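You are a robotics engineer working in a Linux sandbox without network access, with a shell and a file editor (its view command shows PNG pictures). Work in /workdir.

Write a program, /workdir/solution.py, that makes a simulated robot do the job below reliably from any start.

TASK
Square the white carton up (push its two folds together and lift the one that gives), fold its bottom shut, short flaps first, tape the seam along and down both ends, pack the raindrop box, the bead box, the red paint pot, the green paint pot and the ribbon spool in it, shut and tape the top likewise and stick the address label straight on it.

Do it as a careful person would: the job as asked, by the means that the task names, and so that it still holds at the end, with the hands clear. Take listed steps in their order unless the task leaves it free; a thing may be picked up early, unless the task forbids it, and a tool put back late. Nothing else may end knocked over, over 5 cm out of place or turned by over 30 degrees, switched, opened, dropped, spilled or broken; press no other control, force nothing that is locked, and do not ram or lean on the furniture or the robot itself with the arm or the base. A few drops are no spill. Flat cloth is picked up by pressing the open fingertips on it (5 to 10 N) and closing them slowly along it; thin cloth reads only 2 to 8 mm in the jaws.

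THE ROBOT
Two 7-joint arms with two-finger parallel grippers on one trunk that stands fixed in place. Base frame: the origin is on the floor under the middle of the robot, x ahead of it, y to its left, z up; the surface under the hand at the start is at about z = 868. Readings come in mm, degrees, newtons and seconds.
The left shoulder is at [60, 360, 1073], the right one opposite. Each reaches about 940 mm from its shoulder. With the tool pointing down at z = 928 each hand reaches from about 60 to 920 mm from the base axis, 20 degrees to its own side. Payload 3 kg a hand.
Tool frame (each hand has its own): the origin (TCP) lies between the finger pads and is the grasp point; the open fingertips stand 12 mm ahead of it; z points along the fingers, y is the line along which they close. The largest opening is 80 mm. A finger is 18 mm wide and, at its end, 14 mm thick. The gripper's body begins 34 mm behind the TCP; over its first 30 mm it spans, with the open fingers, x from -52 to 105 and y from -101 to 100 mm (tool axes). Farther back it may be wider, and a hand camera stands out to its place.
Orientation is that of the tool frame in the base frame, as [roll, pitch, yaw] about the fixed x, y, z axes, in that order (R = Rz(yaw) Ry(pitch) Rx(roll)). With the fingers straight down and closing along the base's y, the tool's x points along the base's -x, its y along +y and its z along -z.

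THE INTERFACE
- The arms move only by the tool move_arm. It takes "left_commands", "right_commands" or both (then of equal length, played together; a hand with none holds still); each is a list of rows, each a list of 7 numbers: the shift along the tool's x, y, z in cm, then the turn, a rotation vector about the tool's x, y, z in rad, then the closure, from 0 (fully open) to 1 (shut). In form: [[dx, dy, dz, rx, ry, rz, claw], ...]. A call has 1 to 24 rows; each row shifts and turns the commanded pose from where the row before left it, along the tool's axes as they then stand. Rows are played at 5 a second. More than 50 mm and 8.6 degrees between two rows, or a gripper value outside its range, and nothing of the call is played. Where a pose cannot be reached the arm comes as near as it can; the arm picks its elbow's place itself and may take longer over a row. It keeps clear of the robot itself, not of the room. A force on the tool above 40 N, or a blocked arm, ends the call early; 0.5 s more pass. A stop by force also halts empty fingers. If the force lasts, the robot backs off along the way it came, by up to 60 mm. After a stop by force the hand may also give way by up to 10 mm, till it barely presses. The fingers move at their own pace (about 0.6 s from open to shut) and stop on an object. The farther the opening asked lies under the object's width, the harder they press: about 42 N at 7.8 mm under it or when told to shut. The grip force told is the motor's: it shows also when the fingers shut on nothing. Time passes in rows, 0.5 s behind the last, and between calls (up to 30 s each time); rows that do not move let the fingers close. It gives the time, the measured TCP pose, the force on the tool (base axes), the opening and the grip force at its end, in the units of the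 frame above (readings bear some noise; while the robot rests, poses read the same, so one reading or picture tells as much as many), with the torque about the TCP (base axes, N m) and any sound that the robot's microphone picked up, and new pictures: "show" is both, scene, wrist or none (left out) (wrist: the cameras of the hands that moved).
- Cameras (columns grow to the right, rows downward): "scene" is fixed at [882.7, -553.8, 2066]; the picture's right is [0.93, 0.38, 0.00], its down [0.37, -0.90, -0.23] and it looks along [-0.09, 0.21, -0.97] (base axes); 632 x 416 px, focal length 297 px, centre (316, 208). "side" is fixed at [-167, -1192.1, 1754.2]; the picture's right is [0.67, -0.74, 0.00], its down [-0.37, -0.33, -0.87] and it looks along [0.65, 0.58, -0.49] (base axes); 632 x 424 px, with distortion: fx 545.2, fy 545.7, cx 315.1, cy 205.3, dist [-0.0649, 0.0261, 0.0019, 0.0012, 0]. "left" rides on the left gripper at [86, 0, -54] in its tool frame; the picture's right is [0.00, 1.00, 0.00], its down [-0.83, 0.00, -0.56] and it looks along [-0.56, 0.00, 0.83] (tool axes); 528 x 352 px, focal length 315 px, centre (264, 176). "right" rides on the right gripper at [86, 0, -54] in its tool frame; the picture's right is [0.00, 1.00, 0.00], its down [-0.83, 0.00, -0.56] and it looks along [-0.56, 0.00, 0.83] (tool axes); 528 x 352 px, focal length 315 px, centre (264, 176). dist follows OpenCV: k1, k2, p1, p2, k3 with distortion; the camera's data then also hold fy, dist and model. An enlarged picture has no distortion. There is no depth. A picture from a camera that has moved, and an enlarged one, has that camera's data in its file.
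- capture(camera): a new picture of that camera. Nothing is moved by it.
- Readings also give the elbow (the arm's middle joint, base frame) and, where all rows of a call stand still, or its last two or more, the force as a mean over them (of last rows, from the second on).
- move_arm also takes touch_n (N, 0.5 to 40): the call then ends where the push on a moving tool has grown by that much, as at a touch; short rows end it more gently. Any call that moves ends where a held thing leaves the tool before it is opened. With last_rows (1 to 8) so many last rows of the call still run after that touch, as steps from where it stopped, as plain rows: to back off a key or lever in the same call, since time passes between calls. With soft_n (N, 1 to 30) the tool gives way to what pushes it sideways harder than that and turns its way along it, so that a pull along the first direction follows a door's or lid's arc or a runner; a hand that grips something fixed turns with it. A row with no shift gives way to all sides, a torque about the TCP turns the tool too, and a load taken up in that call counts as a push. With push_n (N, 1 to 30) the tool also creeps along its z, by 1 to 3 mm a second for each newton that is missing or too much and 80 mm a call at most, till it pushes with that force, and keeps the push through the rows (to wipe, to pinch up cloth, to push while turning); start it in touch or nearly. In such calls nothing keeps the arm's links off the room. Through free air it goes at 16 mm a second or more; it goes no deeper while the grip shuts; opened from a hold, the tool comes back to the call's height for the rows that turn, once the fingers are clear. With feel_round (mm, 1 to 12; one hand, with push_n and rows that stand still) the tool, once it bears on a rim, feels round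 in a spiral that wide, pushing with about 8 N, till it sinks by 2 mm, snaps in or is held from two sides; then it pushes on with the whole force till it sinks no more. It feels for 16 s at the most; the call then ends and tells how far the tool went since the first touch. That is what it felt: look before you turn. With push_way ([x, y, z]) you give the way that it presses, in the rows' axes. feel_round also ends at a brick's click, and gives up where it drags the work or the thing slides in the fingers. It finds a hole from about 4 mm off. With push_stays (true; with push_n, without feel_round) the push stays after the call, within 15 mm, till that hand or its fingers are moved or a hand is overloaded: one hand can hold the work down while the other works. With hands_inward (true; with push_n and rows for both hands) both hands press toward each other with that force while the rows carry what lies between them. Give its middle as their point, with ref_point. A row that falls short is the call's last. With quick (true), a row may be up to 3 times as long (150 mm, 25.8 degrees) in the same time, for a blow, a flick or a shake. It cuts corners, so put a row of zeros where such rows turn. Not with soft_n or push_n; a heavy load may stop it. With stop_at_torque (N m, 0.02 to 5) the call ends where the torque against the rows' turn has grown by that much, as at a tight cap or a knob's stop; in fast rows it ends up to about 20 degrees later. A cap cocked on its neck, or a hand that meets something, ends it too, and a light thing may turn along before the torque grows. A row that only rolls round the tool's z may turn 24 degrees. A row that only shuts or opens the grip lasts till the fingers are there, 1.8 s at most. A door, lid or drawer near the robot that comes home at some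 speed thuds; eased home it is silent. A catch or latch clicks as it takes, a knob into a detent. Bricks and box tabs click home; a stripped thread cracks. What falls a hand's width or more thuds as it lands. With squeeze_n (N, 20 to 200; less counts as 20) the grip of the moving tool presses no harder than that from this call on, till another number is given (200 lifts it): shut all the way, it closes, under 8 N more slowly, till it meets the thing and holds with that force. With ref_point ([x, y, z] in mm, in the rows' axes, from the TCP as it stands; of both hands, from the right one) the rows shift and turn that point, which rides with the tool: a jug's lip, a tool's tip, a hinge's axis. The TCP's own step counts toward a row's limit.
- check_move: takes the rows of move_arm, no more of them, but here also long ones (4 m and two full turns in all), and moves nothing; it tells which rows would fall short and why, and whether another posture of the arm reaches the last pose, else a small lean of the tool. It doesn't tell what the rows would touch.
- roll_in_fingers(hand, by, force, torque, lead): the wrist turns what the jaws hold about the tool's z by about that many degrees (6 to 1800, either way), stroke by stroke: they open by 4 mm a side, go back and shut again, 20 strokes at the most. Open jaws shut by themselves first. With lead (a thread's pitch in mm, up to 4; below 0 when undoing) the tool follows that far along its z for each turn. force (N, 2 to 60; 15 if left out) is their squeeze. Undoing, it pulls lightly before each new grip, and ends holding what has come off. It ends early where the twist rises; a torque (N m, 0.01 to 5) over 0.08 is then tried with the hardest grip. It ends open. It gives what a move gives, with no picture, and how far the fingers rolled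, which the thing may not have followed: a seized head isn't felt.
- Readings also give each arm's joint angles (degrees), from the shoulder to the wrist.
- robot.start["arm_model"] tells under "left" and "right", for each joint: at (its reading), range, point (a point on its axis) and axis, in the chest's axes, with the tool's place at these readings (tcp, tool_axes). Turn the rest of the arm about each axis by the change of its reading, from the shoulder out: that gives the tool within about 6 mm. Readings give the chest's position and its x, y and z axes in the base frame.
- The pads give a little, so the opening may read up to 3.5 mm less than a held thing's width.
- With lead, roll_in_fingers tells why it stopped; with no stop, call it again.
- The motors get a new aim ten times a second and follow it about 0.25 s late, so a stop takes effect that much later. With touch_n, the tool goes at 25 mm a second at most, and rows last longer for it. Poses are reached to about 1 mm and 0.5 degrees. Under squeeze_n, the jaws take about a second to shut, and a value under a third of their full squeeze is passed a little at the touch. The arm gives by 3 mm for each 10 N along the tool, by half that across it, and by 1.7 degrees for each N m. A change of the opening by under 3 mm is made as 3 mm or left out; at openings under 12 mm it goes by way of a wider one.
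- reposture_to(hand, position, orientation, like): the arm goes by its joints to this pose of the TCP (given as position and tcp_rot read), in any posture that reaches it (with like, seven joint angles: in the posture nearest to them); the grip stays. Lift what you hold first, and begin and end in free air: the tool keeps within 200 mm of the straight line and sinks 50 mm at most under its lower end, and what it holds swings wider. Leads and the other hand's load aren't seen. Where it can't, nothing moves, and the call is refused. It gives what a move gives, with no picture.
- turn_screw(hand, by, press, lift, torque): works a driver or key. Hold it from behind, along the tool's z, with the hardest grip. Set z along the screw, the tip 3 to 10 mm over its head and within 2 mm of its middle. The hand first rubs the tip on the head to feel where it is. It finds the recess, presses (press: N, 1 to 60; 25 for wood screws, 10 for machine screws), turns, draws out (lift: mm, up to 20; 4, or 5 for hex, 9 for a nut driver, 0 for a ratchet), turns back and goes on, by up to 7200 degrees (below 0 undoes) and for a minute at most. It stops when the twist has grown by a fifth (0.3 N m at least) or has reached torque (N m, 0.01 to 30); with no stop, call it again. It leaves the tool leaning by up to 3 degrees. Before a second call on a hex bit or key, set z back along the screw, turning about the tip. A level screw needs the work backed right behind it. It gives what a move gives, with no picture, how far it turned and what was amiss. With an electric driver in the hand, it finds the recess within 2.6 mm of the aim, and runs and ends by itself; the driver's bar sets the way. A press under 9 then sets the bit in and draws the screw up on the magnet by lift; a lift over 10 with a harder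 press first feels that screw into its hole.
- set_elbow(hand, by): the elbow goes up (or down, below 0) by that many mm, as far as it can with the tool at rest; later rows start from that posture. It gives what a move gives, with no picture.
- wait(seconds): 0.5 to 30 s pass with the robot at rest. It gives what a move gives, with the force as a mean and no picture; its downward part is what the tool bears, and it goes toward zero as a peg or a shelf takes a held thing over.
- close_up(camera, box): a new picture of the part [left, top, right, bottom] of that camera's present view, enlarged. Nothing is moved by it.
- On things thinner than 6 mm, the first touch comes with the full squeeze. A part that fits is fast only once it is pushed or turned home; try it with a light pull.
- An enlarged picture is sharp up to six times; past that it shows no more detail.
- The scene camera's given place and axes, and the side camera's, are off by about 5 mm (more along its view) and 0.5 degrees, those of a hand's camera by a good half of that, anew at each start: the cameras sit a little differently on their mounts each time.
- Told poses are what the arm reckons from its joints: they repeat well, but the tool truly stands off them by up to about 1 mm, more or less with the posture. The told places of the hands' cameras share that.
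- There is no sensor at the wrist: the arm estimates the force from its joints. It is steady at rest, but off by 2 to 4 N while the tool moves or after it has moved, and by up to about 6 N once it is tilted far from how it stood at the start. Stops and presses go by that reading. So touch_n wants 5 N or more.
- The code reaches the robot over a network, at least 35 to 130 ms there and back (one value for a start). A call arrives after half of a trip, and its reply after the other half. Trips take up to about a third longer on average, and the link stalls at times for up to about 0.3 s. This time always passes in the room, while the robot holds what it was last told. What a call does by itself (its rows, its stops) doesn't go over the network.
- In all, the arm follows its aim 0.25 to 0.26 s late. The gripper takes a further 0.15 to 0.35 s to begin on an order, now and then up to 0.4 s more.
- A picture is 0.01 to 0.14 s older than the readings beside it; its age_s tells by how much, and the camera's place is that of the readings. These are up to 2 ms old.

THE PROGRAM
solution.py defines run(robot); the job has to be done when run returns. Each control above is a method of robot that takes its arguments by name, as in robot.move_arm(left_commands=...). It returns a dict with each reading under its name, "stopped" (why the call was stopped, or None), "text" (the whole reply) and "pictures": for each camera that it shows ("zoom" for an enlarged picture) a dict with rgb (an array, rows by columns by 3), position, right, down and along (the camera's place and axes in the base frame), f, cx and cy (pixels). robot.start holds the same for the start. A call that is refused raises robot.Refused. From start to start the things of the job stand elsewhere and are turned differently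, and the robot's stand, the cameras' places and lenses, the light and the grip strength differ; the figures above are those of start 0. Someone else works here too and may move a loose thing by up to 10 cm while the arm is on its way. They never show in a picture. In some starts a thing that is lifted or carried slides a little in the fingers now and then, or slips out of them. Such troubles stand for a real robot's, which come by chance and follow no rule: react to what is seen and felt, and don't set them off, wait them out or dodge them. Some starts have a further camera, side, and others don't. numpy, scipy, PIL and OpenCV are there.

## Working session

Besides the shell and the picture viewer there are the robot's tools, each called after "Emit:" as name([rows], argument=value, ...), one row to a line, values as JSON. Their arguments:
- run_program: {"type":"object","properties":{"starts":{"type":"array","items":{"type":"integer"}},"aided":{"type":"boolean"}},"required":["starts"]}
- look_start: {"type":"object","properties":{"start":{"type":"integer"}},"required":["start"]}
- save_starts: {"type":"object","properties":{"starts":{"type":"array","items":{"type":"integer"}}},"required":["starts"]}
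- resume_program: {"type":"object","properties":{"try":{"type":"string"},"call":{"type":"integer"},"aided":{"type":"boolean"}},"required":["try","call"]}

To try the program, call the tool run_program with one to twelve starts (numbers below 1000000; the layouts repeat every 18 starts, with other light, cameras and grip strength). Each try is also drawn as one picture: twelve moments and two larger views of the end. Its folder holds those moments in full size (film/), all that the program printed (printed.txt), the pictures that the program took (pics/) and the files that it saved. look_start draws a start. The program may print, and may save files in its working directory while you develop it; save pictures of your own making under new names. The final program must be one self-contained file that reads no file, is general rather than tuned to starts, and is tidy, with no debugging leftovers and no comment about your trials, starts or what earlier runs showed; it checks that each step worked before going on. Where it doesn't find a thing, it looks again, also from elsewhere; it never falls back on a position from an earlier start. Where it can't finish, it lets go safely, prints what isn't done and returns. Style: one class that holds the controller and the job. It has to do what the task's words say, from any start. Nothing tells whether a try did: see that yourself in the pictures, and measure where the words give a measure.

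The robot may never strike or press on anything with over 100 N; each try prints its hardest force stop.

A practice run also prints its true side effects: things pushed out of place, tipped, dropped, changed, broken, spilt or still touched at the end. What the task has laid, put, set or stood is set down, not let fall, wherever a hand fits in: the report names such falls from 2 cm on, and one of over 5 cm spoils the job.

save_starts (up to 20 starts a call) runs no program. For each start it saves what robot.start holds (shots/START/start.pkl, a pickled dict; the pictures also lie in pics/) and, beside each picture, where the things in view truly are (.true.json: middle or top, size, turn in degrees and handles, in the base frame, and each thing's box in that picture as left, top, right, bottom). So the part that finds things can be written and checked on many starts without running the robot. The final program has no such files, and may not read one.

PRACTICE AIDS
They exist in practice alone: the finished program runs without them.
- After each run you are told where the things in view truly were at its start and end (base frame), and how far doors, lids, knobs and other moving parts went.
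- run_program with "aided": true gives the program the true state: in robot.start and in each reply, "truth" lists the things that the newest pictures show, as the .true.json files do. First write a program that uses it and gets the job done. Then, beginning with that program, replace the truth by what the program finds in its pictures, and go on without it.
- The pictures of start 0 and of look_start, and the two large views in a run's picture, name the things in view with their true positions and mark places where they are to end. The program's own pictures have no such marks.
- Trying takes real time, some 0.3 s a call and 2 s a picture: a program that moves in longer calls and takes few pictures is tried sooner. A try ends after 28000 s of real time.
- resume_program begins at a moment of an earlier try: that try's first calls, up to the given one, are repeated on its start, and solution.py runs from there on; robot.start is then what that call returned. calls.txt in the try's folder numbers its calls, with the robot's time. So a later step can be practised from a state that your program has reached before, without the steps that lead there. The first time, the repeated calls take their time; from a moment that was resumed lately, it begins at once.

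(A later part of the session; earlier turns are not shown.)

Emit:
run_program(starts=[13014,13016,13018,13021,13022,13025,13026,13027,13028,13029,13030,13031])

```text
start 13014: the program ran to its end; ended at 1531 s after 1001 calls; force stops 0; side effects: none; picture: runs/136_start13014/film.png
truly, at the start (base frame, mm): white carton middle [710.0, -180.0, 870.0], turned -90.0 degrees; raindrop box middle [727.0, -8.0, 884.0], turned -114.0 degrees; white carton inside top [670.0, -180.0, 971.0], turned -90.0 degrees; bead box middle [681.0, 227.0, 885.0], turned -100.0 degrees; red paint pot middle [606.0, 247.0, 890.0], turned -168.0 degrees; green paint pot middle [767.0, 183.0, 890.0], turned 91.0 degrees; ribbon spool middle [631.0, -23.0, 881.0], turned -124.0 degrees; address label middle [858.0, 50.0, 943.0], turned -90.0 degrees; white carton left bottom flap middle [618.0, -165.0, 877.0], turned to 0.0 degrees (shut 90.0, open 0.0); white carton front bottom flap middle [614.0, -180.0, 870.0], turned to 0.0 degrees (shut 90.0, open 0.0); white carton back bottom flap middle [614.0, -380.0, 881.0], turned to 0.0 degrees (shut 90.0, open 0.0); white carton left wall middle [710.0, -165.0, 877.0], turned to 2.0 degrees (shut 90.0, open 0.0); white carton right bottom flap middle [617.0, -395.0, 873.0], turned to -0.0 degrees (shut 90.0, open 0.0); white carton back wall middle [710.0, -380.0, 881.0], turned to 178.0 degrees (shut 90.0, open 0.0); white carton right wall middle [710.0, -395.0, 873.0], turned to 2.0 degrees (shut 90.0, open 0.0); white carton left top flap middle [802.0, -165.0, 877.0], turned to 0.0 degrees (shut 90.0, open 0.0)
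truly, at the end (base frame, mm): white carton middle [627.0, -40.0, 915.0], turned 7.0 degrees; raindrop box middle [647.0, -199.0, 891.0], turned -173.0 degrees; white carton inside top [639.0, -141.0, 876.0], turned 7.0 degrees; bead box middle [630.0, -67.0, 893.0], turned 97.0 degrees; red paint pot middle [665.0, -125.0, 898.0], turned -136.0 degrees; green paint pot middle [611.0, -132.0, 898.0], turned -117.0 degrees; ribbon spool middle [644.0, -180.0, 920.0], turned 173.0 degrees; address label middle [627.0, -93.0, 963.0], turned -83.0 degrees
truly, parts that move: white carton left bottom flap turns from 90 (shut) to 0 (open) degrees: 0 at the start, 0 to 106.3 on the way, 89.8 at the end; white carton front bottom flap turns from 90 (shut) to 0 (open) degrees: 0 at the start, -23.4 to 90.2 on the way, 90 at the end; white carton back bottom flap turns from 90 (shut) to 0 (open) degrees: 0 at the start, -23.3 to 90.2 on the way, 90 at the end; white carton left wall turns from 90 (shut) to 0 (open) degrees: 2 at the start, 2 to 104.4 on the way, 89.8 at the end; white carton right bottom flap turns from 90 (shut) to 0 (open) degrees: -0 at the start, -0 to 108 on the way, 89.8 at the end; white carton back wall turns from 90 (shut) to 0 (open) degrees: 178 at the start, 75.6 to 178 on the way, 90.2 at the end; white carton right wall turns from 90 (shut) to 0 (open) degrees: 2 at the start, 2 to 104.4 on the way, 89.8 at the end; white carton left top flap turns from 90 (shut) to 0 (open) degrees: 0 at the start, 0 to 103.2 on the way, 89.8 at the end
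The carton is packed, taped and labelled.

start 13016: the program ran to its end; ended at 1461 s after 923 calls; force stops 0; side effects: none; picture: runs/136_start13016/film.png
truly, at the start (base frame, mm): white carton middle [663.0, -235.0, 870.0], turned -99.0 degrees; raindrop box middle [642.0, -40.0, 884.0], turned 88.0 degrees; white carton inside top [624.0, -229.0, 971.0], turned -99.0 degrees; bead box middle [606.0, 193.0, 885.0], turned 162.0 degrees; red paint pot middle [527.0, -31.0, 890.0], turned -79.0 degrees; green paint pot middle [500.0, 74.0, 890.0], turned 126.0 degrees; ribbon spool middle [609.0, 54.0, 881.0], turned 167.0 degrees; address label middle [763.0, 29.0, 943.0], turned -57.0 degrees; label feeder middle [782.0, 42.0, 905.0], turned -57.0 degrees; white carton back bottom flap middle [536.0, -417.0, 881.0], turned to 0.0 degrees (shut 90.0, open 0.0); white carton left bottom flap middle [574.0, -205.0, 877.0], turned to 0.0 degrees (shut 90.0, open 0.0); white carton front bottom flap middle [568.0, -219.0, 870.0], turned to 0.0 degrees (shut 90.0, open 0.0); white carton right bottom flap middle [537.0, -432.0, 873.0], turned to -0.0 degrees (shut 90.0, open 0.0); white carton back wall middle [631.0, -432.0, 881.0], turned to 178.0 degrees (shut 90.0, open 0.0); white carton left wall middle [666.0, -220.0, 877.0], turned to 2.0 degrees (shut 90.0, open 0.0); white carton back top flap middle [726.0, -448.0, 881.0], turned to 0.0 degrees (shut 90.0, open 0.0)
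truly, at the end (base frame, mm): white carton middle [524.0, -145.0, 915.0], turned 12.0 degrees; raindrop box middle [560.0, -299.0, 891.0], turned 12.0 degrees; white carton inside top [545.0, -245.0, 876.0], turned 12.0 degrees; bead box middle [534.0, -173.0, 893.0], turned -78.0 degrees; red paint pot middle [572.0, -227.0, 898.0], turned -21.0 degrees; green paint pot middle [520.0, -239.0, 898.0], turned -107.0 degrees; ribbon spool middle [556.0, -280.0, 920.0], turned 59.0 degrees; address label middle [530.0, -196.0, 963.0], turned -78.0 degrees; white carton left top flap middle [483.0, -256.0, 957.0], turned to 89.8 degrees (shut 90.0, open 0.0); white carton back top flap middle [562.0, -293.0, 961.0], turned to 89.7 degrees (shut 90.0, open 0.0); white carton left wall middle [434.0, -269.0, 915.0], turned to 88.1 degrees (shut 90.0, open 0.0); white carton back wall middle [572.0, -343.0, 915.0], turned to 91.9 degrees (shut 90.0, open 0.0); white carton front top flap middle [534.0, -195.0, 961.0], turned to 90.0 degrees (shut 90.0, open 0.0); open cardboard box middle [717.0, 528.0, 988.0], turned -87.0 degrees; white carton left bottom flap middle [483.0, -256.0, 873.0], turned to 89.8 degrees (shut 90.0, open 0.0); white carton right top flap middle [613.0, -231.0, 957.0], turned to 89.8 degrees (shut 90.0, open 0.0)
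truly, parts that move: white carton back bottom flap turns from 90 (shut) to 0 (open) degrees: 0 at the start, -24.1 to 90.2 on the way, 90 at the end; white carton left bottom flap turns from 90 (shut) to 0 (open) degrees: 0 at the start, 0 to 106.6 on the way, 89.8 at the end; white carton front bottom flap turns from 90 (shut) to 0 (open) degrees: 0 at the start, -22.9 to 90.2 on the way, 90 at the end; white carton right bottom flap turns from 90 (shut) to 0 (open) degrees: -0 at the start, -0.9 to 106.4 on the way, 89.8 at the end; white carton back wall turns from 90 (shut) to 0 (open) degrees: 178 at the start, 75.9 to 178 on the way, 91.9 at the end; white carton left wall turns from 90 (shut) to 0 (open) degrees: 2 at the start, 2 to 104.1 on the way, 88.1 at the end; white carton back top flap turns from 90 (shut) to 0 (open) degrees: 0 at the start, -17.5 to 90.2 on the way, 89.7 at the end; third bench drawer slides from 0 (shut) to 360 (open) mm: 0 at the start, 0 to 0 on the way, 0 at the end
The carton is packed, taped and labelled.

start 13018: the program ran to its end; ended at 1604 s after 1005 calls; force stops 0; side effects: none; picture: runs/136_start13018/film.png
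truly, at the start (base frame, mm): white carton middle [543.0, -219.0, 870.0], turned -70.0 degrees; raindrop box middle [488.0, 1.0, 884.0], turned 112.0 degrees; white carton inside top [506.0, -233.0, 971.0], turned -70.0 degrees; bead box middle [730.0, 78.0, 885.0], turned -44.0 degrees; red paint pot middle [597.0, -11.0, 890.0], turned 131.0 degrees; green paint pot middle [773.0, -175.0, 890.0], turned -84.0 degrees; ribbon spool middle [619.0, 100.0, 881.0], turned -98.0 degrees; address label middle [754.0, -50.0, 943.0], turned -90.0 degrees; white carton left bottom flap middle [452.0, -238.0, 877.0], turned to 0.0 degrees (shut 90.0, open 0.0); white carton front bottom flap middle [453.0, -253.0, 870.0], turned to 0.0 degrees (shut 90.0, open 0.0); white carton left wall middle [538.0, -205.0, 877.0], turned to 2.0 degrees (shut 90.0, open 0.0); white carton back bottom flap middle [523.0, -440.0, 881.0], turned to 0.0 degrees (shut 90.0, open 0.0); white carton left top flap middle [625.0, -173.0, 877.0], turned to 0.0 degrees (shut 90.0, open 0.0); white carton front top flap middle [634.0, -186.0, 870.0], turned to 0.0 degrees (shut 90.0, open 0.0); white carton back wall middle [613.0, -407.0, 881.0], turned to 178.0 degrees (shut 90.0, open 0.0); white carton right bottom flap middle [532.0, -453.0, 873.0], turned to -0.0 degrees (shut 90.0, open 0.0)
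truly, at the end (base frame, mm): white carton middle [503.0, -147.0, 915.0], turned 15.0 degrees; raindrop box middle [547.0, -296.0, 891.0], turned -164.0 degrees; white carton inside top [530.0, -245.0, 876.0], turned 15.0 degrees; bead box middle [512.0, -175.0, 893.0], turned 106.0 degrees; red paint pot middle [554.0, -227.0, 898.0], turned -118.0 degrees; green paint pot middle [504.0, -242.0, 898.0], turned 146.0 degrees; ribbon spool middle [542.0, -284.0, 920.0], turned -172.0 degrees; address label middle [517.0, -198.0, 963.0], turned -74.0 degrees; white carton left top flap middle [469.0, -261.0, 957.0], turned to 89.8 degrees (shut 90.0, open 0.0); white carton back top flap middle [550.0, -293.0, 961.0], turned to 89.7 degrees (shut 90.0, open 0.0); white carton left wall middle [421.0, -276.0, 915.0], turned to 88.2 degrees (shut 90.0, open 0.0); white carton back wall middle [563.0, -342.0, 915.0], turned to 91.8 degrees (shut 90.0, open 0.0); white carton front top flap middle [517.0, -196.0, 961.0], turned to 90.0 degrees (shut 90.0, open 0.0); open cardboard box middle [717.0, 478.0, 988.0], turned -87.0 degrees; white carton left bottom flap middle [469.0, -261.0, 873.0], turned to 89.8 degrees (shut 90.0, open 0.0); white carton right top flap middle [597.0, -228.0, 957.0], turned to 89.8 degrees (shut 90.0, open 0.0)
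truly, parts that move: white carton left bottom flap turns from 90 (shut) to 0 (open) degrees: 0 at the start, -0.8 to 107.9 on the way, 89.8 at the end; white carton front bottom flap turns from 90 (shut) to 0 (open) degrees: 0 at the start, -21.3 to 90.2 on the way, 90 at the end; white carton left wall turns from 90 (shut) to 0 (open) degrees: 2 at the start, 2 to 103 on the way, 88.2 at the end; white carton back bottom flap turns from 90 (shut) to 0 (open) degrees: 0 at the start, -22.1 to 90.2 on the way, 90 at the end; white carton left top flap turns from 90 (shut) to 0 (open) degrees: 0 at the start, 0 to 103.2 on the way, 89.8 at the end; white carton front top flap turns from 90 (shut) to 0 (open) degrees: 0 at the start, -17.4 to 90.2 on the way, 90 at the end; white carton back wall turns from 90 (shut) to 0 (open) degrees: 178 at the start, 77 to 178 on the way, 91.8 at the end; white carton right bottom flap turns from 90 (shut) to 0 (open) degrees: -0 at the start, -1.5 to 105.9 on the way, 89.8 at the end
Setback: the bead box slipped out
The carton is packed, taped and labelled.

start 13021: the program ran to its end; ended at 1424 s after 877 calls; force stops 0; side effects: none; picture: runs/136_start13021/film.png
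truly, at the start (base frame, mm): white carton middle [660.0, -130.0, 870.0], turned -90.0 degrees; raindrop box middle [650.0, 55.0, 884.0], turned -87.0 degrees; white carton inside top [620.0, -130.0, 971.0], turned -90.0 degrees; bead box middle [719.0, 172.0, 885.0], turned 91.0 degrees; red paint pot middle [608.0, 285.0, 890.0], turned 53.0 degrees; green paint pot middle [545.0, 125.0, 890.0], turned -90.0 degrees; ribbon spool middle [645.0, 167.0, 881.0], turned -178.0 degrees; address label middle [808.0, 100.0, 943.0], turned -90.0 degrees; white carton back bottom flap middle [564.0, -330.0, 881.0], turned to 0.0 degrees (shut 90.0, open 0.0); white carton right bottom flap middle [567.0, -345.0, 873.0], turned to -0.0 degrees (shut 90.0, open 0.0); white carton front bottom flap middle [564.0, -130.0, 870.0], turned to 0.0 degrees (shut 90.0, open 0.0); white carton left bottom flap middle [568.0, -115.0, 877.0], turned to 0.0 degrees (shut 90.0, open 0.0); white carton back wall middle [660.0, -330.0, 881.0], turned to 178.0 degrees (shut 90.0, open 0.0); white carton right wall middle [660.0, -345.0, 873.0], turned to 2.0 degrees (shut 90.0, open 0.0); white carton left wall middle [660.0, -115.0, 877.0], turned to 2.0 degrees (shut 90.0, open 0.0); white carton back top flap middle [756.0, -330.0, 881.0], turned to 0.0 degrees (shut 90.0, open 0.0)
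truly, at the end (base frame, mm): white carton middle [483.0, -112.0, 916.0], turned 87.0 degrees; raindrop box middle [638.0, -118.0, 891.0], turned -94.0 degrees; white carton inside top [584.0, -118.0, 876.0], turned 87.0 degrees; bead box middle [741.0, 82.0, 885.0], turned 95.0 degrees; red paint pot middle [608.0, 285.0, 890.0], turned 53.0 degrees; green paint pot middle [545.0, 125.0, 890.0], turned -90.0 degrees; ribbon spool middle [645.0, 167.0, 881.0], turned -178.0 degrees; address label middle [808.0, 100.0, 943.0], turned -90.0 degrees; white carton left top flap middle [578.0, -232.0, 1008.0], turned to 0.0 degrees (shut 90.0, open 0.0); white carton front top flap middle [483.0, -112.0, 1013.0], turned to -0.8 degrees (shut 90.0, open 0.0); white carton left wall middle [578.0, -232.0, 916.0], turned to 88.2 degrees (shut 90.0, open 0.0)
truly, parts that move: white carton back bottom flap turns from 90 (shut) to 0 (open) degrees: 0 at the start, -24.4 to 90.2 on the way, 89.7 at the end; white carton right bottom flap turns from 90 (shut) to 0 (open) degrees: -0 at the start, -0 to 107.2 on the way, 89.8 at the end; white carton front bottom flap turns from 90 (shut) to 0 (open) degrees: 0 at the start, -23.8 to 90.2 on the way, 89.8 at the end; white carton left bottom flap turns from 90 (shut) to 0 (open) degrees: 0 at the start, 0 to 106.3 on the way, 89.8 at the end; white carton back wall turns from 90 (shut) to 0 (open) degrees: 178 at the start, 75.8 to 178 on the way, 91.8 at the end; white carton right wall turns from 90 (shut) to 0 (open) degrees: 2 at the start, 2 to 104.3 on the way, 88.2 at the end; white carton left wall turns from 90 (shut) to 0 (open) degrees: 2 at the start, 2 to 104.3 on the way, 88.2 at the end; white carton back top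 flap turns from 90 (shut) to 0 (open) degrees: 0 at the start, -1 to 6 on the way, -0.6 at the end
Setback: could not pick up the bead box
Setback: could not pick up the bead box
Setback: could not pick up the bead box
Setback: could not pick up the bead box
Setback: could not get the bead box into the carton
Not done: pack the bead box; pack the red paint pot; pack the green paint pot; pack the ribbon spool; fold its top shut; tape its top; stick the label on

start 13022: the program ran to its end; ended at 1466 s after 941 calls; force stops 0; side effects: none; picture: runs/136_start13022/film.png
truly, at the start (base frame, mm): raindrop box middle [450.0, 10.0, 884.0], turned -150.0 degrees; white carton inside top [520.0, -280.0, 971.0], turned -90.0 degrees; bead box middle [606.0, -15.0, 885.0], turned -148.0 degrees; red paint pot middle [426.0, 121.0, 890.0], turned 10.0 degrees; green paint pot middle [607.0, 82.0, 890.0], turned 20.0 degrees; ribbon spool middle [508.0, 117.0, 881.0], turned 32.0 degrees; address label middle [708.0, -50.0, 943.0], turned -90.0 degrees; white carton left bottom flap middle [468.0, -265.0, 877.0], turned to 0.0 degrees (shut 90.0, open 0.0); white carton front bottom flap middle [464.0, -280.0, 870.0], turned to 0.0 degrees (shut 90.0, open 0.0); white carton left wall middle [560.0, -265.0, 877.0], turned to 2.0 degrees (shut 90.0, open 0.0); white carton back bottom flap middle [464.0, -480.0, 881.0], turned to 0.0 degrees (shut 90.0, open 0.0); label feeder middle [731.0, -50.0, 905.0], turned -90.0 degrees; white carton right bottom flap middle [468.0, -495.0, 873.0], turned to -0.0 degrees (shut 90.0, open 0.0); white carton left top flap middle [652.0, -265.0, 877.0], turned to 0.0 degrees (shut 90.0, open 0.0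); white carton back wall middle [560.0, -480.0, 881.0], turned to 178.0 degrees (shut 90.0, open 0.0); white carton front top flap middle [656.0, -280.0, 870.0], turned to 0.0 degrees (shut 90.0, open 0.0)
truly, at the end (base frame, mm): white carton middle [502.0, -169.0, 915.0], turned 13.0 degrees; raindrop box middle [540.0, -321.0, 891.0], turned 13.0 degrees; white carton inside top [526.0, -268.0, 876.0], turned 13.0 degrees; bead box middle [512.0, -196.0, 893.0], turned -77.0 degrees; red paint pot middle [550.0, -252.0, 898.0], turned 68.0 degrees; green paint pot middle [501.0, -262.0, 898.0], turned 167.0 degrees; ribbon spool middle [537.0, -305.0, 920.0], turned -45.0 degrees; address label middle [513.0, -221.0, 963.0], turned -77.0 degrees; white carton left top flap middle [464.0, -281.0, 957.0], turned to 89.8 degrees (shut 90.0, open 0.0); white carton back top flap middle [543.0, -317.0, 961.0], turned to 89.7 degrees (shut 90.0, open 0.0); white carton left wall middle [415.0, -295.0, 915.0], turned to 88.2 degrees (shut 90.0, open 0.0); white carton back wall middle [555.0, -366.0, 915.0], turned to 91.8 degrees (shut 90.0, open 0.0); open cardboard box middle [667.0, 478.0, 988.0], turned -87.0 degrees; white carton front top flap middle [514.0, -218.0, 961.0], turned to 90.1 degrees (shut 90.0, open 0.0); white carton right top flap middle [593.0, -254.0, 957.0], turned to 89.8 degrees (shut 90.0, open 0.0); white carton left bottom flap middle [464.0, -281.0, 873.0], turned to 89.8 degrees (shut 90.0, open 0.0)
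truly, parts that move: white carton left bottom flap turns from 90 (shut) to 0 (open) degrees: 0 at the start, -0.2 to 107.1 on the way, 89.8 at the end; white carton front bottom flap turns from 90 (shut) to 0 (open) degrees: 0 at the start, -21.4 to 90.2 on the way, 90 at the end; white carton left wall turns from 90 (shut) to 0 (open) degrees: 2 at the start, 2 to 103.6 on the way, 88.2 at the end; white carton back bottom flap turns from 90 (shut) to 0 (open) degrees: 0 at the start, -23 to 90.2 on the way, 90 at the end; white carton right bottom flap turns from 90 (shut) to 0 (open) degrees: -0 at the start, -1.5 to 106.2 on the way, 89.8 at the end; white carton left top flap turns from 90 (shut) to 0 (open) degrees: 0 at the start, 0 to 103.2 on the way, 89.8 at the end; white carton back wall turns from 90 (shut) to 0 (open) degrees: 178 at the start, 76.4 to 178 on the way, 91.8 at the end; white carton front top flap turns from 90 (shut) to 0 (open) degrees: 0 at the start, -17.8 to 90.2 on the way, 90.1 at the end
The carton is packed, taped and labelled.

start 13025: the program ran to its end; ended at 1423 s after 916 calls; force stops 0; side effects: none; picture: runs/136_start13025/film.png
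truly, at the start (base frame, mm): white carton middle [660.0, -130.0, 870.0], turned -90.0 degrees; raindrop box middle [707.0, 53.0, 884.0], turned -52.0 degrees; white carton inside top [620.0, -130.0, 971.0], turned -90.0 degrees; bead box middle [682.0, 155.0, 885.0], turned -31.0 degrees; red paint pot middle [522.0, 42.0, 890.0], turned -38.0 degrees; green paint pot middle [527.0, 277.0, 890.0], turned 173.0 degrees; ribbon spool middle [711.0, 240.0, 881.0], turned -138.0 degrees; address label middle [808.0, 100.0, 943.0], turned -90.0 degrees; white carton left bottom flap middle [568.0, -115.0, 877.0], turned to 0.0 degrees (shut 90.0, open 0.0); white carton back bottom flap middle [564.0, -330.0, 881.0], turned to 0.0 degrees (shut 90.0, open 0.0); white carton front bottom flap middle [564.0, -130.0, 870.0], turned to 0.0 degrees (shut 90.0, open 0.0); white carton right bottom flap middle [567.0, -345.0, 873.0], turned to -0.0 degrees (shut 90.0, open 0.0); white carton left wall middle [660.0, -115.0, 877.0], turned to 2.0 degrees (shut 90.0, open 0.0); white carton back wall middle [660.0, -330.0, 881.0], turned to 178.0 degrees (shut 90.0, open 0.0); white carton right wall middle [660.0, -345.0, 873.0], turned to 2.0 degrees (shut 90.0, open 0.0); label feeder middle [831.0, 100.0, 905.0], turned -90.0 degrees
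truly, at the end (base frame, mm): white carton middle [596.0, -24.0, 915.0], turned 10.0 degrees; raindrop box middle [628.0, -180.0, 891.0], turned -170.0 degrees; white carton inside top [614.0, -124.0, 876.0], turned 10.0 degrees; bead box middle [605.0, -51.0, 893.0], turned -80.0 degrees; red paint pot middle [642.0, -107.0, 898.0], turned 16.0 degrees; green paint pot middle [590.0, -116.0, 898.0], turned -43.0 degrees; ribbon spool middle [626.0, -162.0, 920.0], turned 145.0 degrees; address label middle [601.0, -75.0, 963.0], turned -79.0 degrees
truly, parts that move: white carton left bottom flap turns from 90 (shut) to 0 (open) degrees: 0 at the start, 0 to 108.1 on the way, 89.8 at the end; white carton back bottom flap turns from 90 (shut) to 0 (open) degrees: 0 at the start, -24.2 to 90.2 on the way, 90 at the end; white carton front bottom flap turns from 90 (shut) to 0 (open) degrees: 0 at the start, -24.5 to 90.2 on the way, 90 at the end; white carton right bottom flap turns from 90 (shut) to 0 (open) degrees: -0 at the start, -0 to 106.7 on the way, 89.8 at the end; white carton left wall turns from 90 (shut) to 0 (open) degrees: 2 at the start, 2 to 105 on the way, 89.4 at the end; white carton back wall turns from 90 (shut) to 0 (open) degrees: 178 at the start, 75 to 178 on the way, 90.6 at the end; white carton right wall turns from 90 (shut) to 0 (open) degrees: 2 at the start, 2 to 105 on the way, 89.4 at the end; white carton left top flap turns from 90 (shut) to 0 (open) degrees: 0 at the start, 0 to 103.2 on the way, 89.8 at the end
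The carton is packed, taped and labelled.

start 13026: the program ran to its end; ended at 1507 s after 964 calls; force stops 0; side effects: none; picture: runs/136_start13026/film.png
truly, at the start (base frame, mm): white carton middle [722.0, -260.0, 870.0], turned -100.0 degrees; raindrop box middle [717.0, 5.0, 884.0], turned 70.0 degrees; white carton inside top [683.0, -253.0, 971.0], turned -100.0 degrees; bead box middle [696.0, 186.0, 885.0], turned -41.0 degrees; red paint pot middle [579.0, -47.0, 890.0], turned -54.0 degrees; green paint pot middle [734.0, -83.0, 890.0], turned 150.0 degrees; ribbon spool middle [729.0, 99.0, 881.0], turned 3.0 degrees; address label middle [870.0, 48.0, 943.0], turned -79.0 degrees; white carton left bottom flap middle [633.0, -229.0, 877.0], turned to 0.0 degrees (shut 90.0, open 0.0); white carton front bottom flap middle [627.0, -243.0, 870.0], turned to 0.0 degrees (shut 90.0, open 0.0); white carton back bottom flap middle [593.0, -440.0, 881.0], turned to 0.0 degrees (shut 90.0, open 0.0); white carton right bottom flap middle [595.0, -456.0, 873.0], turned to -0.0 degrees (shut 90.0, open 0.0); white carton left wall middle [725.0, -245.0, 877.0], turned to 2.0 degrees (shut 90.0, open 0.0); white carton back wall middle [688.0, -457.0, 881.0], turned to 178.0 degrees (shut 90.0, open 0.0); white carton left top flap middle [816.0, -260.0, 877.0], turned to 0.0 degrees (shut 90.0, open 0.0); white carton front top flap middle [817.0, -276.0, 870.0], turned to 0.0 degrees (shut 90.0, open 0.0)
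truly, at the end (base frame, mm): white carton middle [593.0, -67.0, 915.0], turned 11.0 degrees; raindrop box middle [622.0, -222.0, 891.0], turned -169.0 degrees; red paint pot middle [635.0, -150.0, 898.0], turned 22.0 degrees; green paint pot middle [584.0, -159.0, 898.0], turned -14.0 degrees; ribbon spool middle [620.0, -206.0, 920.0], turned -27.0 degrees; address label middle [602.0, -118.0, 963.0], turned -78.0 degrees; white carton left top flap middle [547.0, -179.0, 957.0], turned to 89.8 degrees (shut 90.0, open 0.0); white carton left wall middle [497.0, -189.0, 915.0], turned to 89.8 degrees (shut 90.0, open 0.0); white carton back top flap middle [622.0, -218.0, 961.0], turned to 89.7 degrees (shut 90.0, open 0.0)
truly, parts that move: white carton left bottom flap turns from 90 (shut) to 0 (open) degrees: 0 at the start, 0 to 107.1 on the way, 89.8 at the end; white carton front bottom flap turns from 90 (shut) to 0 (open) degrees: 0 at the start, -22.8 to 90.2 on the way, 90 at the end; white carton back bottom flap turns from 90 (shut) to 0 (open) degrees: 0 at the start, -23.2 to 90.2 on the way, 90 at the end; white carton right bottom flap turns from 90 (shut) to 0 (open) degrees: -0 at the start, -0.1 to 106.3 on the way, 89.8 at the end; white carton left wall turns from 90 (shut) to 0 (open) degrees: 2 at the start, 2 to 104.3 on the way, 89.8 at the end; white carton back wall turns from 90 (shut) to 0 (open) degrees: 178 at the start, 75.7 to 178 on the way, 90.2 at the end; white carton left top flap turns from 90 (shut) to 0 (open) degrees: 0 at the start, 0 to 103.2 on the way, 89.8 at the end; white carton front top flap turns from 90 (shut) to 0 (open) degrees: 0 at the start, -16.8 to 90.2 on the way, 90 at the end
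The carton is packed, taped and labelled.

start 13027: the program ran to its end; ended at 1443 s after 927 calls; force stops 0; side effects: none; picture: runs/136_start13027/film.png
truly, at the start (base frame, mm): white carton middle [660.0, -80.0, 870.0], turned -90.0 degrees; raindrop box middle [681.0, 88.0, 884.0], turned 57.0 degrees; white carton inside top [620.0, -80.0, 971.0], turned -90.0 degrees; bead box middle [653.0, 230.0, 885.0], turned -104.0 degrees; red paint pot middle [560.0, 86.0, 890.0], turned 61.0 degrees; green paint pot middle [641.0, 294.0, 890.0], turned 172.0 degrees; ribbon spool middle [526.0, 324.0, 881.0], turned 68.0 degrees; address label middle [808.0, 150.0, 943.0], turned -90.0 degrees; white carton back bottom flap middle [564.0, -280.0, 881.0], turned to 0.0 degrees (shut 90.0, open 0.0); white carton right bottom flap middle [568.0, -295.0, 873.0], turned to -0.0 degrees (shut 90.0, open 0.0); white carton back wall middle [660.0, -280.0, 881.0], turned to 178.0 degrees (shut 90.0, open 0.0); white carton right wall middle [660.0, -295.0, 873.0], turned to 2.0 degrees (shut 90.0, open 0.0); white carton front bottom flap middle [564.0, -80.0, 870.0], turned to 0.0 degrees (shut 90.0, open 0.0); white carton left bottom flap middle [568.0, -65.0, 877.0], turned to 0.0 degrees (shut 90.0, open 0.0); white carton left wall middle [660.0, -65.0, 877.0], turned to 2.0 degrees (shut 90.0, open 0.0); white carton back top flap middle [756.0, -280.0, 881.0], turned to 0.0 degrees (shut 90.0, open 0.0)
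truly, at the end (base frame, mm): white carton middle [602.0, 22.0, 915.0], turned 12.0 degrees; raindrop box middle [636.0, -133.0, 891.0], turned 12.0 degrees; white carton inside top [623.0, -78.0, 876.0], turned 12.0 degrees; bead box middle [608.0, -6.0, 893.0], turned 102.0 degrees; red paint pot middle [648.0, -59.0, 898.0], turned 118.0 degrees; green paint pot middle [594.0, -70.0, 898.0], turned -41.0 degrees; ribbon spool middle [634.0, -117.0, 920.0], turned -9.0 degrees; address label middle [608.0, -28.0, 963.0], turned -78.0 degrees
truly, parts that move: white carton back bottom flap turns from 90 (shut) to 0 (open) degrees: 0 at the start, -24.3 to 90.2 on the way, 90 at the end; white carton right bottom flap turns from 90 (shut) to 0 (open) degrees: -0 at the start, -0.3 to 105.9 on the way, 89.8 at the end; white carton back wall turns from 90 (shut) to 0 (open) degrees: 178 at the start, 74.9 to 178 on the way, 89.9 at the end; white carton right wall turns from 90 (shut) to 0 (open) degrees: 2 at the start, 2 to 105.1 on the way, 90.1 at the end; white carton front bottom flap turns from 90 (shut) to 0 (open) degrees: 0 at the start, -24.1 to 90.2 on the way, 90 at the end; white carton left bottom flap turns from 90 (shut) to 0 (open) degrees: 0 at the start, 0 to 108 on the way, 89.8 at the end; white carton left wall turns from 90 (shut) to 0 (open) degrees: 2 at the start, 2 to 105.1 on the way, 90.1 at the end; white carton back top flap turns from 90 (shut) to 0 (open) degrees: 0 at the start, -16.7 to 90.2 on the way, 89.7 at the end
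The carton is packed, taped and labelled.

start 13028: the program ran to its end; ended at 1440 s after 911 calls; force stops 0; side effects: none; picture: runs/136_start13028/film.png
truly, at the start (base frame, mm): white carton middle [587.0, -229.0, 870.0], turned -91.0 degrees; raindrop box middle [644.0, -29.0, 884.0], turned -102.0 degrees; white carton inside top [547.0, -228.0, 971.0], turned -91.0 degrees; bead box middle [668.0, 90.0, 885.0], turned -113.0 degrees; red paint pot middle [536.0, -44.0, 890.0], turned -139.0 degrees; green paint pot middle [614.0, 173.0, 890.0], turned 144.0 degrees; ribbon spool middle [482.0, 42.0, 881.0], turned 22.0 degrees; address label middle [786.0, -31.0, 943.0], turned -118.0 degrees; label feeder middle [807.0, -41.0, 905.0], turned -118.0 degrees; white carton left bottom flap middle [495.0, -212.0, 877.0], turned to 0.0 degrees (shut 90.0, open 0.0); white carton back bottom flap middle [486.0, -427.0, 881.0], turned to 0.0 degrees (shut 90.0, open 0.0); white carton front bottom flap middle [490.0, -227.0, 870.0], turned to 0.0 degrees (shut 90.0, open 0.0); white carton right bottom flap middle [490.0, -442.0, 873.0], turned to -0.0 degrees (shut 90.0, open 0.0); white carton left wall middle [587.0, -214.0, 877.0], turned to 2.0 degrees (shut 90.0, open 0.0); white carton back wall middle [583.0, -429.0, 881.0], turned to 178.0 degrees (shut 90.0, open 0.0); white carton left top flap middle [679.0, -216.0, 877.0], turned to 0.0 degrees (shut 90.0, open 0.0)
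truly, at the end (base frame, mm): white carton middle [550.0, -100.0, 915.0], turned 12.0 degrees; raindrop box middle [581.0, -255.0, 891.0], turned 12.0 degrees; white carton inside top [570.0, -200.0, 876.0], turned 12.0 degrees; bead box middle [553.0, -129.0, 893.0], turned 102.0 degrees; red paint pot middle [592.0, -184.0, 898.0], turned -81.0 degrees; green paint pot middle [539.0, -194.0, 898.0], turned -69.0 degrees; ribbon spool middle [576.0, -239.0, 920.0], turned -16.0 degrees; address label middle [557.0, -150.0, 963.0], turned -78.0 degrees; white carton left top flap middle [506.0, -213.0, 957.0], turned to 89.8 degrees (shut 90.0, open 0.0); white carton back top flap middle [581.0, -250.0, 961.0], turned to 89.7 degrees (shut 90.0, open 0.0); white carton left wall middle [456.0, -224.0, 915.0], turned to 90.0 degrees (shut 90.0, open 0.0); white carton back wall middle [591.0, -300.0, 915.0], turned to 90.0 degrees (shut 90.0, open 0.0); open cardboard box middle [717.0, 528.0, 988.0], turned -87.0 degrees
truly, parts that move: white carton left bottom flap turns from 90 (shut) to 0 (open) degrees: 0 at the start, 0 to 106.7 on the way, 89.8 at the end; white carton back bottom flap turns from 90 (shut) to 0 (open) degrees: 0 at the start, -23.3 to 90.2 on the way, 90 at the end; white carton front bottom flap turns from 90 (shut) to 0 (open) degrees: 0 at the start, -22.1 to 90.2 on the way, 90 at the end; white carton right bottom flap turns from 90 (shut) to 0 (open) degrees: -0 at the start, -0.7 to 106.6 on the way, 89.8 at the end; white carton left wall turns from 90 (shut) to 0 (open) degrees: 2 at the start, 2 to 104.3 on the way, 90 at the end; white carton back wall turns from 90 (shut) to 0 (open) degrees: 178 at the start, 75.7 to 178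 on the way, 90 at the end; white carton left top flap turns from 90 (shut) to 0 (open) degrees: 0 at the start, 0 to 103.2 on the way, 89.8 at the end; third bench drawer slides from 0 (shut) to 360 (open) mm: 0 at the start, 0 to 0 on the way, 0 at the end
The carton is packed, taped and labelled.

start 13029: the program ran to its end; ended at 1394 s after 874 calls; force stops 0; side effects: none; picture: runs/136_start13029/film.png
truly, at the start (base frame, mm): white carton middle [659.0, -176.0, 870.0], turned -90.0 degrees; raindrop box middle [560.0, 39.0, 884.0], turned -80.0 degrees; white carton inside top [619.0, -176.0, 971.0], turned -90.0 degrees; bead box middle [550.0, 170.0, 885.0], turned -34.0 degrees; red paint pot middle [541.0, 258.0, 890.0], turned 60.0 degrees; green paint pot middle [674.0, 215.0, 890.0], turned 97.0 degrees; ribbon spool middle [746.0, 258.0, 881.0], turned 1.0 degrees; address label middle [772.0, 88.0, 943.0], turned -104.0 degrees; white carton left wall middle [659.0, -160.0, 877.0], turned to 2.0 degrees (shut 90.0, open 0.0); white carton left bottom flap middle [566.0, -161.0, 877.0], turned to 0.0 degrees (shut 90.0, open 0.0); white carton front bottom flap middle [563.0, -176.0, 870.0], turned to 0.0 degrees (shut 90.0, open 0.0); white carton left top flap middle [751.0, -160.0, 877.0], turned to 0.0 degrees (shut 90.0, open 0.0); white carton back wall middle [660.0, -375.0, 881.0], turned to 178.0 degrees (shut 90.0, open 0.0); white carton front top flap middle [755.0, -175.0, 870.0], turned to 0.0 degrees (shut 90.0, open 0.0); white carton back bottom flap middle [563.0, -376.0, 881.0], turned to 0.0 degrees (shut 90.0, open 0.0); white carton right bottom flap middle [567.0, -391.0, 873.0], turned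 to -0.0 degrees (shut 90.0, open 0.0)
truly, at the end (base frame, mm): white carton middle [595.0, -24.0, 915.0], turned 9.0 degrees; raindrop box middle [626.0, -176.0, 891.0], turned -171.0 degrees; white carton inside top [612.0, -124.0, 876.0], turned 9.0 degrees; bead box middle [605.0, -50.0, 893.0], turned -80.0 degrees; red paint pot middle [641.0, -106.0, 898.0], turned 114.0 degrees; green paint pot middle [589.0, -115.0, 898.0], turned -118.0 degrees; ribbon spool middle [624.0, -161.0, 920.0], turned -40.0 degrees; address label middle [602.0, -73.0, 963.0], turned -80.0 degrees
truly, parts that move: white carton left wall turns from 90 (shut) to 0 (open) degrees: 2 at the start, 2 to 100.2 on the way, 88.2 at the end; white carton left bottom flap turns from 90 (shut) to 0 (open) degrees: 0 at the start, -1.1 to 107.6 on the way, 89.8 at the end; white carton front bottom flap turns from 90 (shut) to 0 (open) degrees: 0 at the start, -21.2 to 90.2 on the way, 90 at the end; white carton left top flap turns from 90 (shut) to 0 (open) degrees: 0 at the start, 0 to 103.2 on the way, 89.8 at the end; white carton back wall turns from 90 (shut) to 0 (open) degrees: 178 at the start, 79.8 to 178 on the way, 91.8 at the end; white carton front top flap turns from 90 (shut) to 0 (open) degrees: 0 at the start, -17.4 to 90.2 on the way, 90 at the end; white carton back bottom flap turns from 90 (shut) to 0 (open) degrees: 0 at the start, -22.2 to 90.2 on the way, 90 at the end; white carton right bottom flap turns from 90 (shut) to 0 (open) degrees: -0 at the start, -1.5 to 106 on the way, 89.8 at the end
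The carton is packed, taped and labelled.

start 13030: the program ran to its end; ended at 1557 s after 962 calls; force stops 0; side effects: none; picture: runs/136_start13030/film.png
truly, at the start (base frame, mm): white carton middle [659.0, -290.0, 870.0], turned -108.0 degrees; raindrop box middle [674.0, 168.0, 884.0], turned -52.0 degrees; white carton inside top [622.0, -278.0, 971.0], turned -108.0 degrees; bead box middle [566.0, 32.0, 885.0], turned 126.0 degrees; red paint pot middle [486.0, -194.0, 890.0], turned -109.0 degrees; green paint pot middle [567.0, -48.0, 890.0], turned -76.0 degrees; ribbon spool middle [653.0, -52.0, 881.0], turned -156.0 degrees; address label middle [805.0, -76.0, 943.0], turned -84.0 degrees; white carton back bottom flap middle [506.0, -451.0, 881.0], turned to 0.0 degrees (shut 90.0, open 0.0); white carton right bottom flap middle [505.0, -466.0, 873.0], turned to -0.0 degrees (shut 90.0, open 0.0); white carton back wall middle [598.0, -480.0, 881.0], turned to 178.0 degrees (shut 90.0, open 0.0); white carton right wall middle [593.0, -495.0, 873.0], turned to 2.0 degrees (shut 90.0, open 0.0); white carton back top flap middle [690.0, -510.0, 881.0], turned to 0.0 degrees (shut 90.0, open 0.0); white carton front bottom flap middle [568.0, -260.0, 870.0], turned to 0.0 degrees (shut 90.0, open 0.0); white carton left bottom flap middle [576.0, -247.0, 877.0], turned to 0.0 degrees (shut 90.0, open 0.0); white carton right top flap middle [681.0, -523.0, 873.0], turned to -0.0 degrees (shut 90.0, open 0.0)
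truly, at the end (base frame, mm): white carton middle [518.0, -163.0, 915.0], turned 12.0 degrees; raindrop box middle [550.0, -317.0, 891.0], turned -168.0 degrees; white carton inside top [539.0, -263.0, 876.0], turned 12.0 degrees; bead box middle [522.0, -188.0, 893.0], turned -78.0 degrees; red paint pot middle [562.0, -241.0, 898.0], turned -50.0 degrees; green paint pot middle [508.0, -253.0, 898.0], turned 43.0 degrees; ribbon spool middle [547.0, -299.0, 920.0], turned 126.0 degrees; address label middle [528.0, -213.0, 963.0], turned -77.0 degrees; white carton left top flap middle [475.0, -277.0, 957.0], turned to 89.8 degrees (shut 90.0, open 0.0); white carton back top flap middle [551.0, -313.0, 961.0], turned to 89.7 degrees (shut 90.0, open 0.0); white carton left wall middle [426.0, -288.0, 915.0], turned to 89.7 degrees (shut 90.0, open 0.0); white carton back wall middle [562.0, -362.0, 915.0], turned to 90.3 degrees (shut 90.0, open 0.0); white carton front top flap middle [529.0, -213.0, 961.0], turned to 90.0 degrees (shut 90.0, open 0.0); white carton left bottom flap middle [475.0, -277.0, 873.0], turned to 89.8 degrees (shut 90.0, open 0.0); white carton right top flap middle [605.0, -249.0, 957.0], turned to 89.8 degrees (shut 90.0, open 0.0); open cardboard box middle [717.0, 478.0, 988.0], turned -87.0 degrees
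truly, parts that move: white carton back bottom flap turns from 90 (shut) to 0 (open) degrees: 0 at the start, -23.4 to 90.2 on the way, 90 at the end; white carton right bottom flap turns from 90 (shut) to 0 (open) degrees: -0 at the start, -1.5 to 106.8 on the way, 89.8 at the end; white carton back wall turns from 90 (shut) to 0 (open) degrees: 178 at the start, 76.6 to 178 on the way, 90.3 at the end; white carton right wall turns from 90 (shut) to 0 (open) degrees: 2 at the start, 2 to 103.4 on the way, 89.7 at the end; white carton back top flap turns from 90 (shut) to 0 (open) degrees: 0 at the start, -17.1 to 90.2 on the way, 89.7 at the end; white carton front bottom flap turns from 90 (shut) to 0 (open) degrees: 0 at the start, -21.9 to 90.2 on the way, 90 at the end; white carton left bottom flap turns from 90 (shut) to 0 (open) degrees: 0 at the start, -0.1 to 105.4 on the way, 89.8 at the end; white carton right top flap turns from 90 (shut) to 0 (open) degrees: -0 at the start, -0 to 103.1 on the way, 89.8 at the end
The carton is packed, taped and labelled.

start 13031: the program ran to its end; ended at 1352 s after 889 calls; force stops 0; side effects: none; picture: runs/136_start13031/film.png
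truly, at the start (base frame, mm): white carton middle [610.0, -80.0, 870.0], turned -90.0 degrees; raindrop box middle [645.0, 97.0, 884.0], turned 3.0 degrees; white carton inside top [570.0, -80.0, 971.0], turned -90.0 degrees; bead box middle [632.0, 287.0, 885.0], turned 33.0 degrees; red paint pot middle [499.0, 150.0, 890.0], turned -123.0 degrees; green paint pot middle [492.0, 313.0, 890.0], turned 19.0 degrees; ribbon spool middle [479.0, 242.0, 881.0], turned -117.0 degrees; address label middle [758.0, 150.0, 943.0], turned -90.0 degrees; white carton back bottom flap middle [514.0, -280.0, 881.0], turned to 0.0 degrees (shut 90.0, open 0.0); white carton back wall middle [610.0, -280.0, 881.0], turned to 178.0 degrees (shut 90.0, open 0.0); white carton right bottom flap middle [518.0, -295.0, 873.0], turned to -0.0 degrees (shut 90.0, open 0.0); white carton right wall middle [610.0, -295.0, 873.0], turned to 2.0 degrees (shut 90.0, open 0.0); white carton left bottom flap middle [518.0, -65.0, 877.0], turned to 0.0 degrees (shut 90.0, open 0.0); white carton front bottom flap middle [514.0, -80.0, 870.0], turned to 0.0 degrees (shut 90.0, open 0.0); white carton left wall middle [610.0, -65.0, 877.0], turned to 2.0 degrees (shut 90.0, open 0.0); white carton back top flap middle [706.0, -280.0, 881.0], turned to 0.0 degrees (shut 90.0, open 0.0)
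truly, at the end (base frame, mm): white carton middle [546.0, 15.0, 915.0], turned 15.0 degrees; raindrop box middle [590.0, -138.0, 891.0], turned 14.0 degrees; white carton inside top [571.0, -84.0, 876.0], turned 15.0 degrees; bead box middle [555.0, -13.0, 893.0], turned 105.0 degrees; red paint pot middle [598.0, -65.0, 898.0], turned -23.0 degrees; green paint pot middle [548.0, -80.0, 898.0], turned 119.0 degrees; ribbon spool middle [586.0, -121.0, 920.0], turned 171.0 degrees; address label middle [560.0, -37.0, 963.0], turned -75.0 degrees; red tape gun middle [621.0, -515.0, 897.0], turned 11.0 degrees
truly, parts that move: white carton back bottom flap turns from 90 (shut) to 0 (open) degrees: 0 at the start, -22.7 to 90.2 on the way, 90 at the end; white carton back wall turns from 90 (shut) to 0 (open) degrees: 178 at the start, 76.6 to 178 on the way, 91.7 at the end; white carton right bottom flap turns from 90 (shut) to 0 (open) degrees: -0 at the start, -0.8 to 106.7 on the way, 89.8 at the end; white carton right wall turns from 90 (shut) to 0 (open) degrees: 2 at the start, 2 to 103.4 on the way, 88.3 at the end; white carton left bottom flap turns from 90 (shut) to 0 (open) degrees: 0 at the start, 0 to 107.2 on the way, 89.8 at the end; white carton front bottom flap turns from 90 (shut) to 0 (open) degrees: 0 at the start, -21.5 to 90.2 on the way, 90 at the end; white carton left wall turns from 90 (shut) to 0 (open) degrees: 2 at the start, 2 to 103.4 on the way, 88.3 at the end; white carton back top flap turns from 90 (shut) to 0 (open) degrees: 0 at the start, -17.2 to 90.2 on the way, 89.7 at the end
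The carton is packed, taped and labelled.
```

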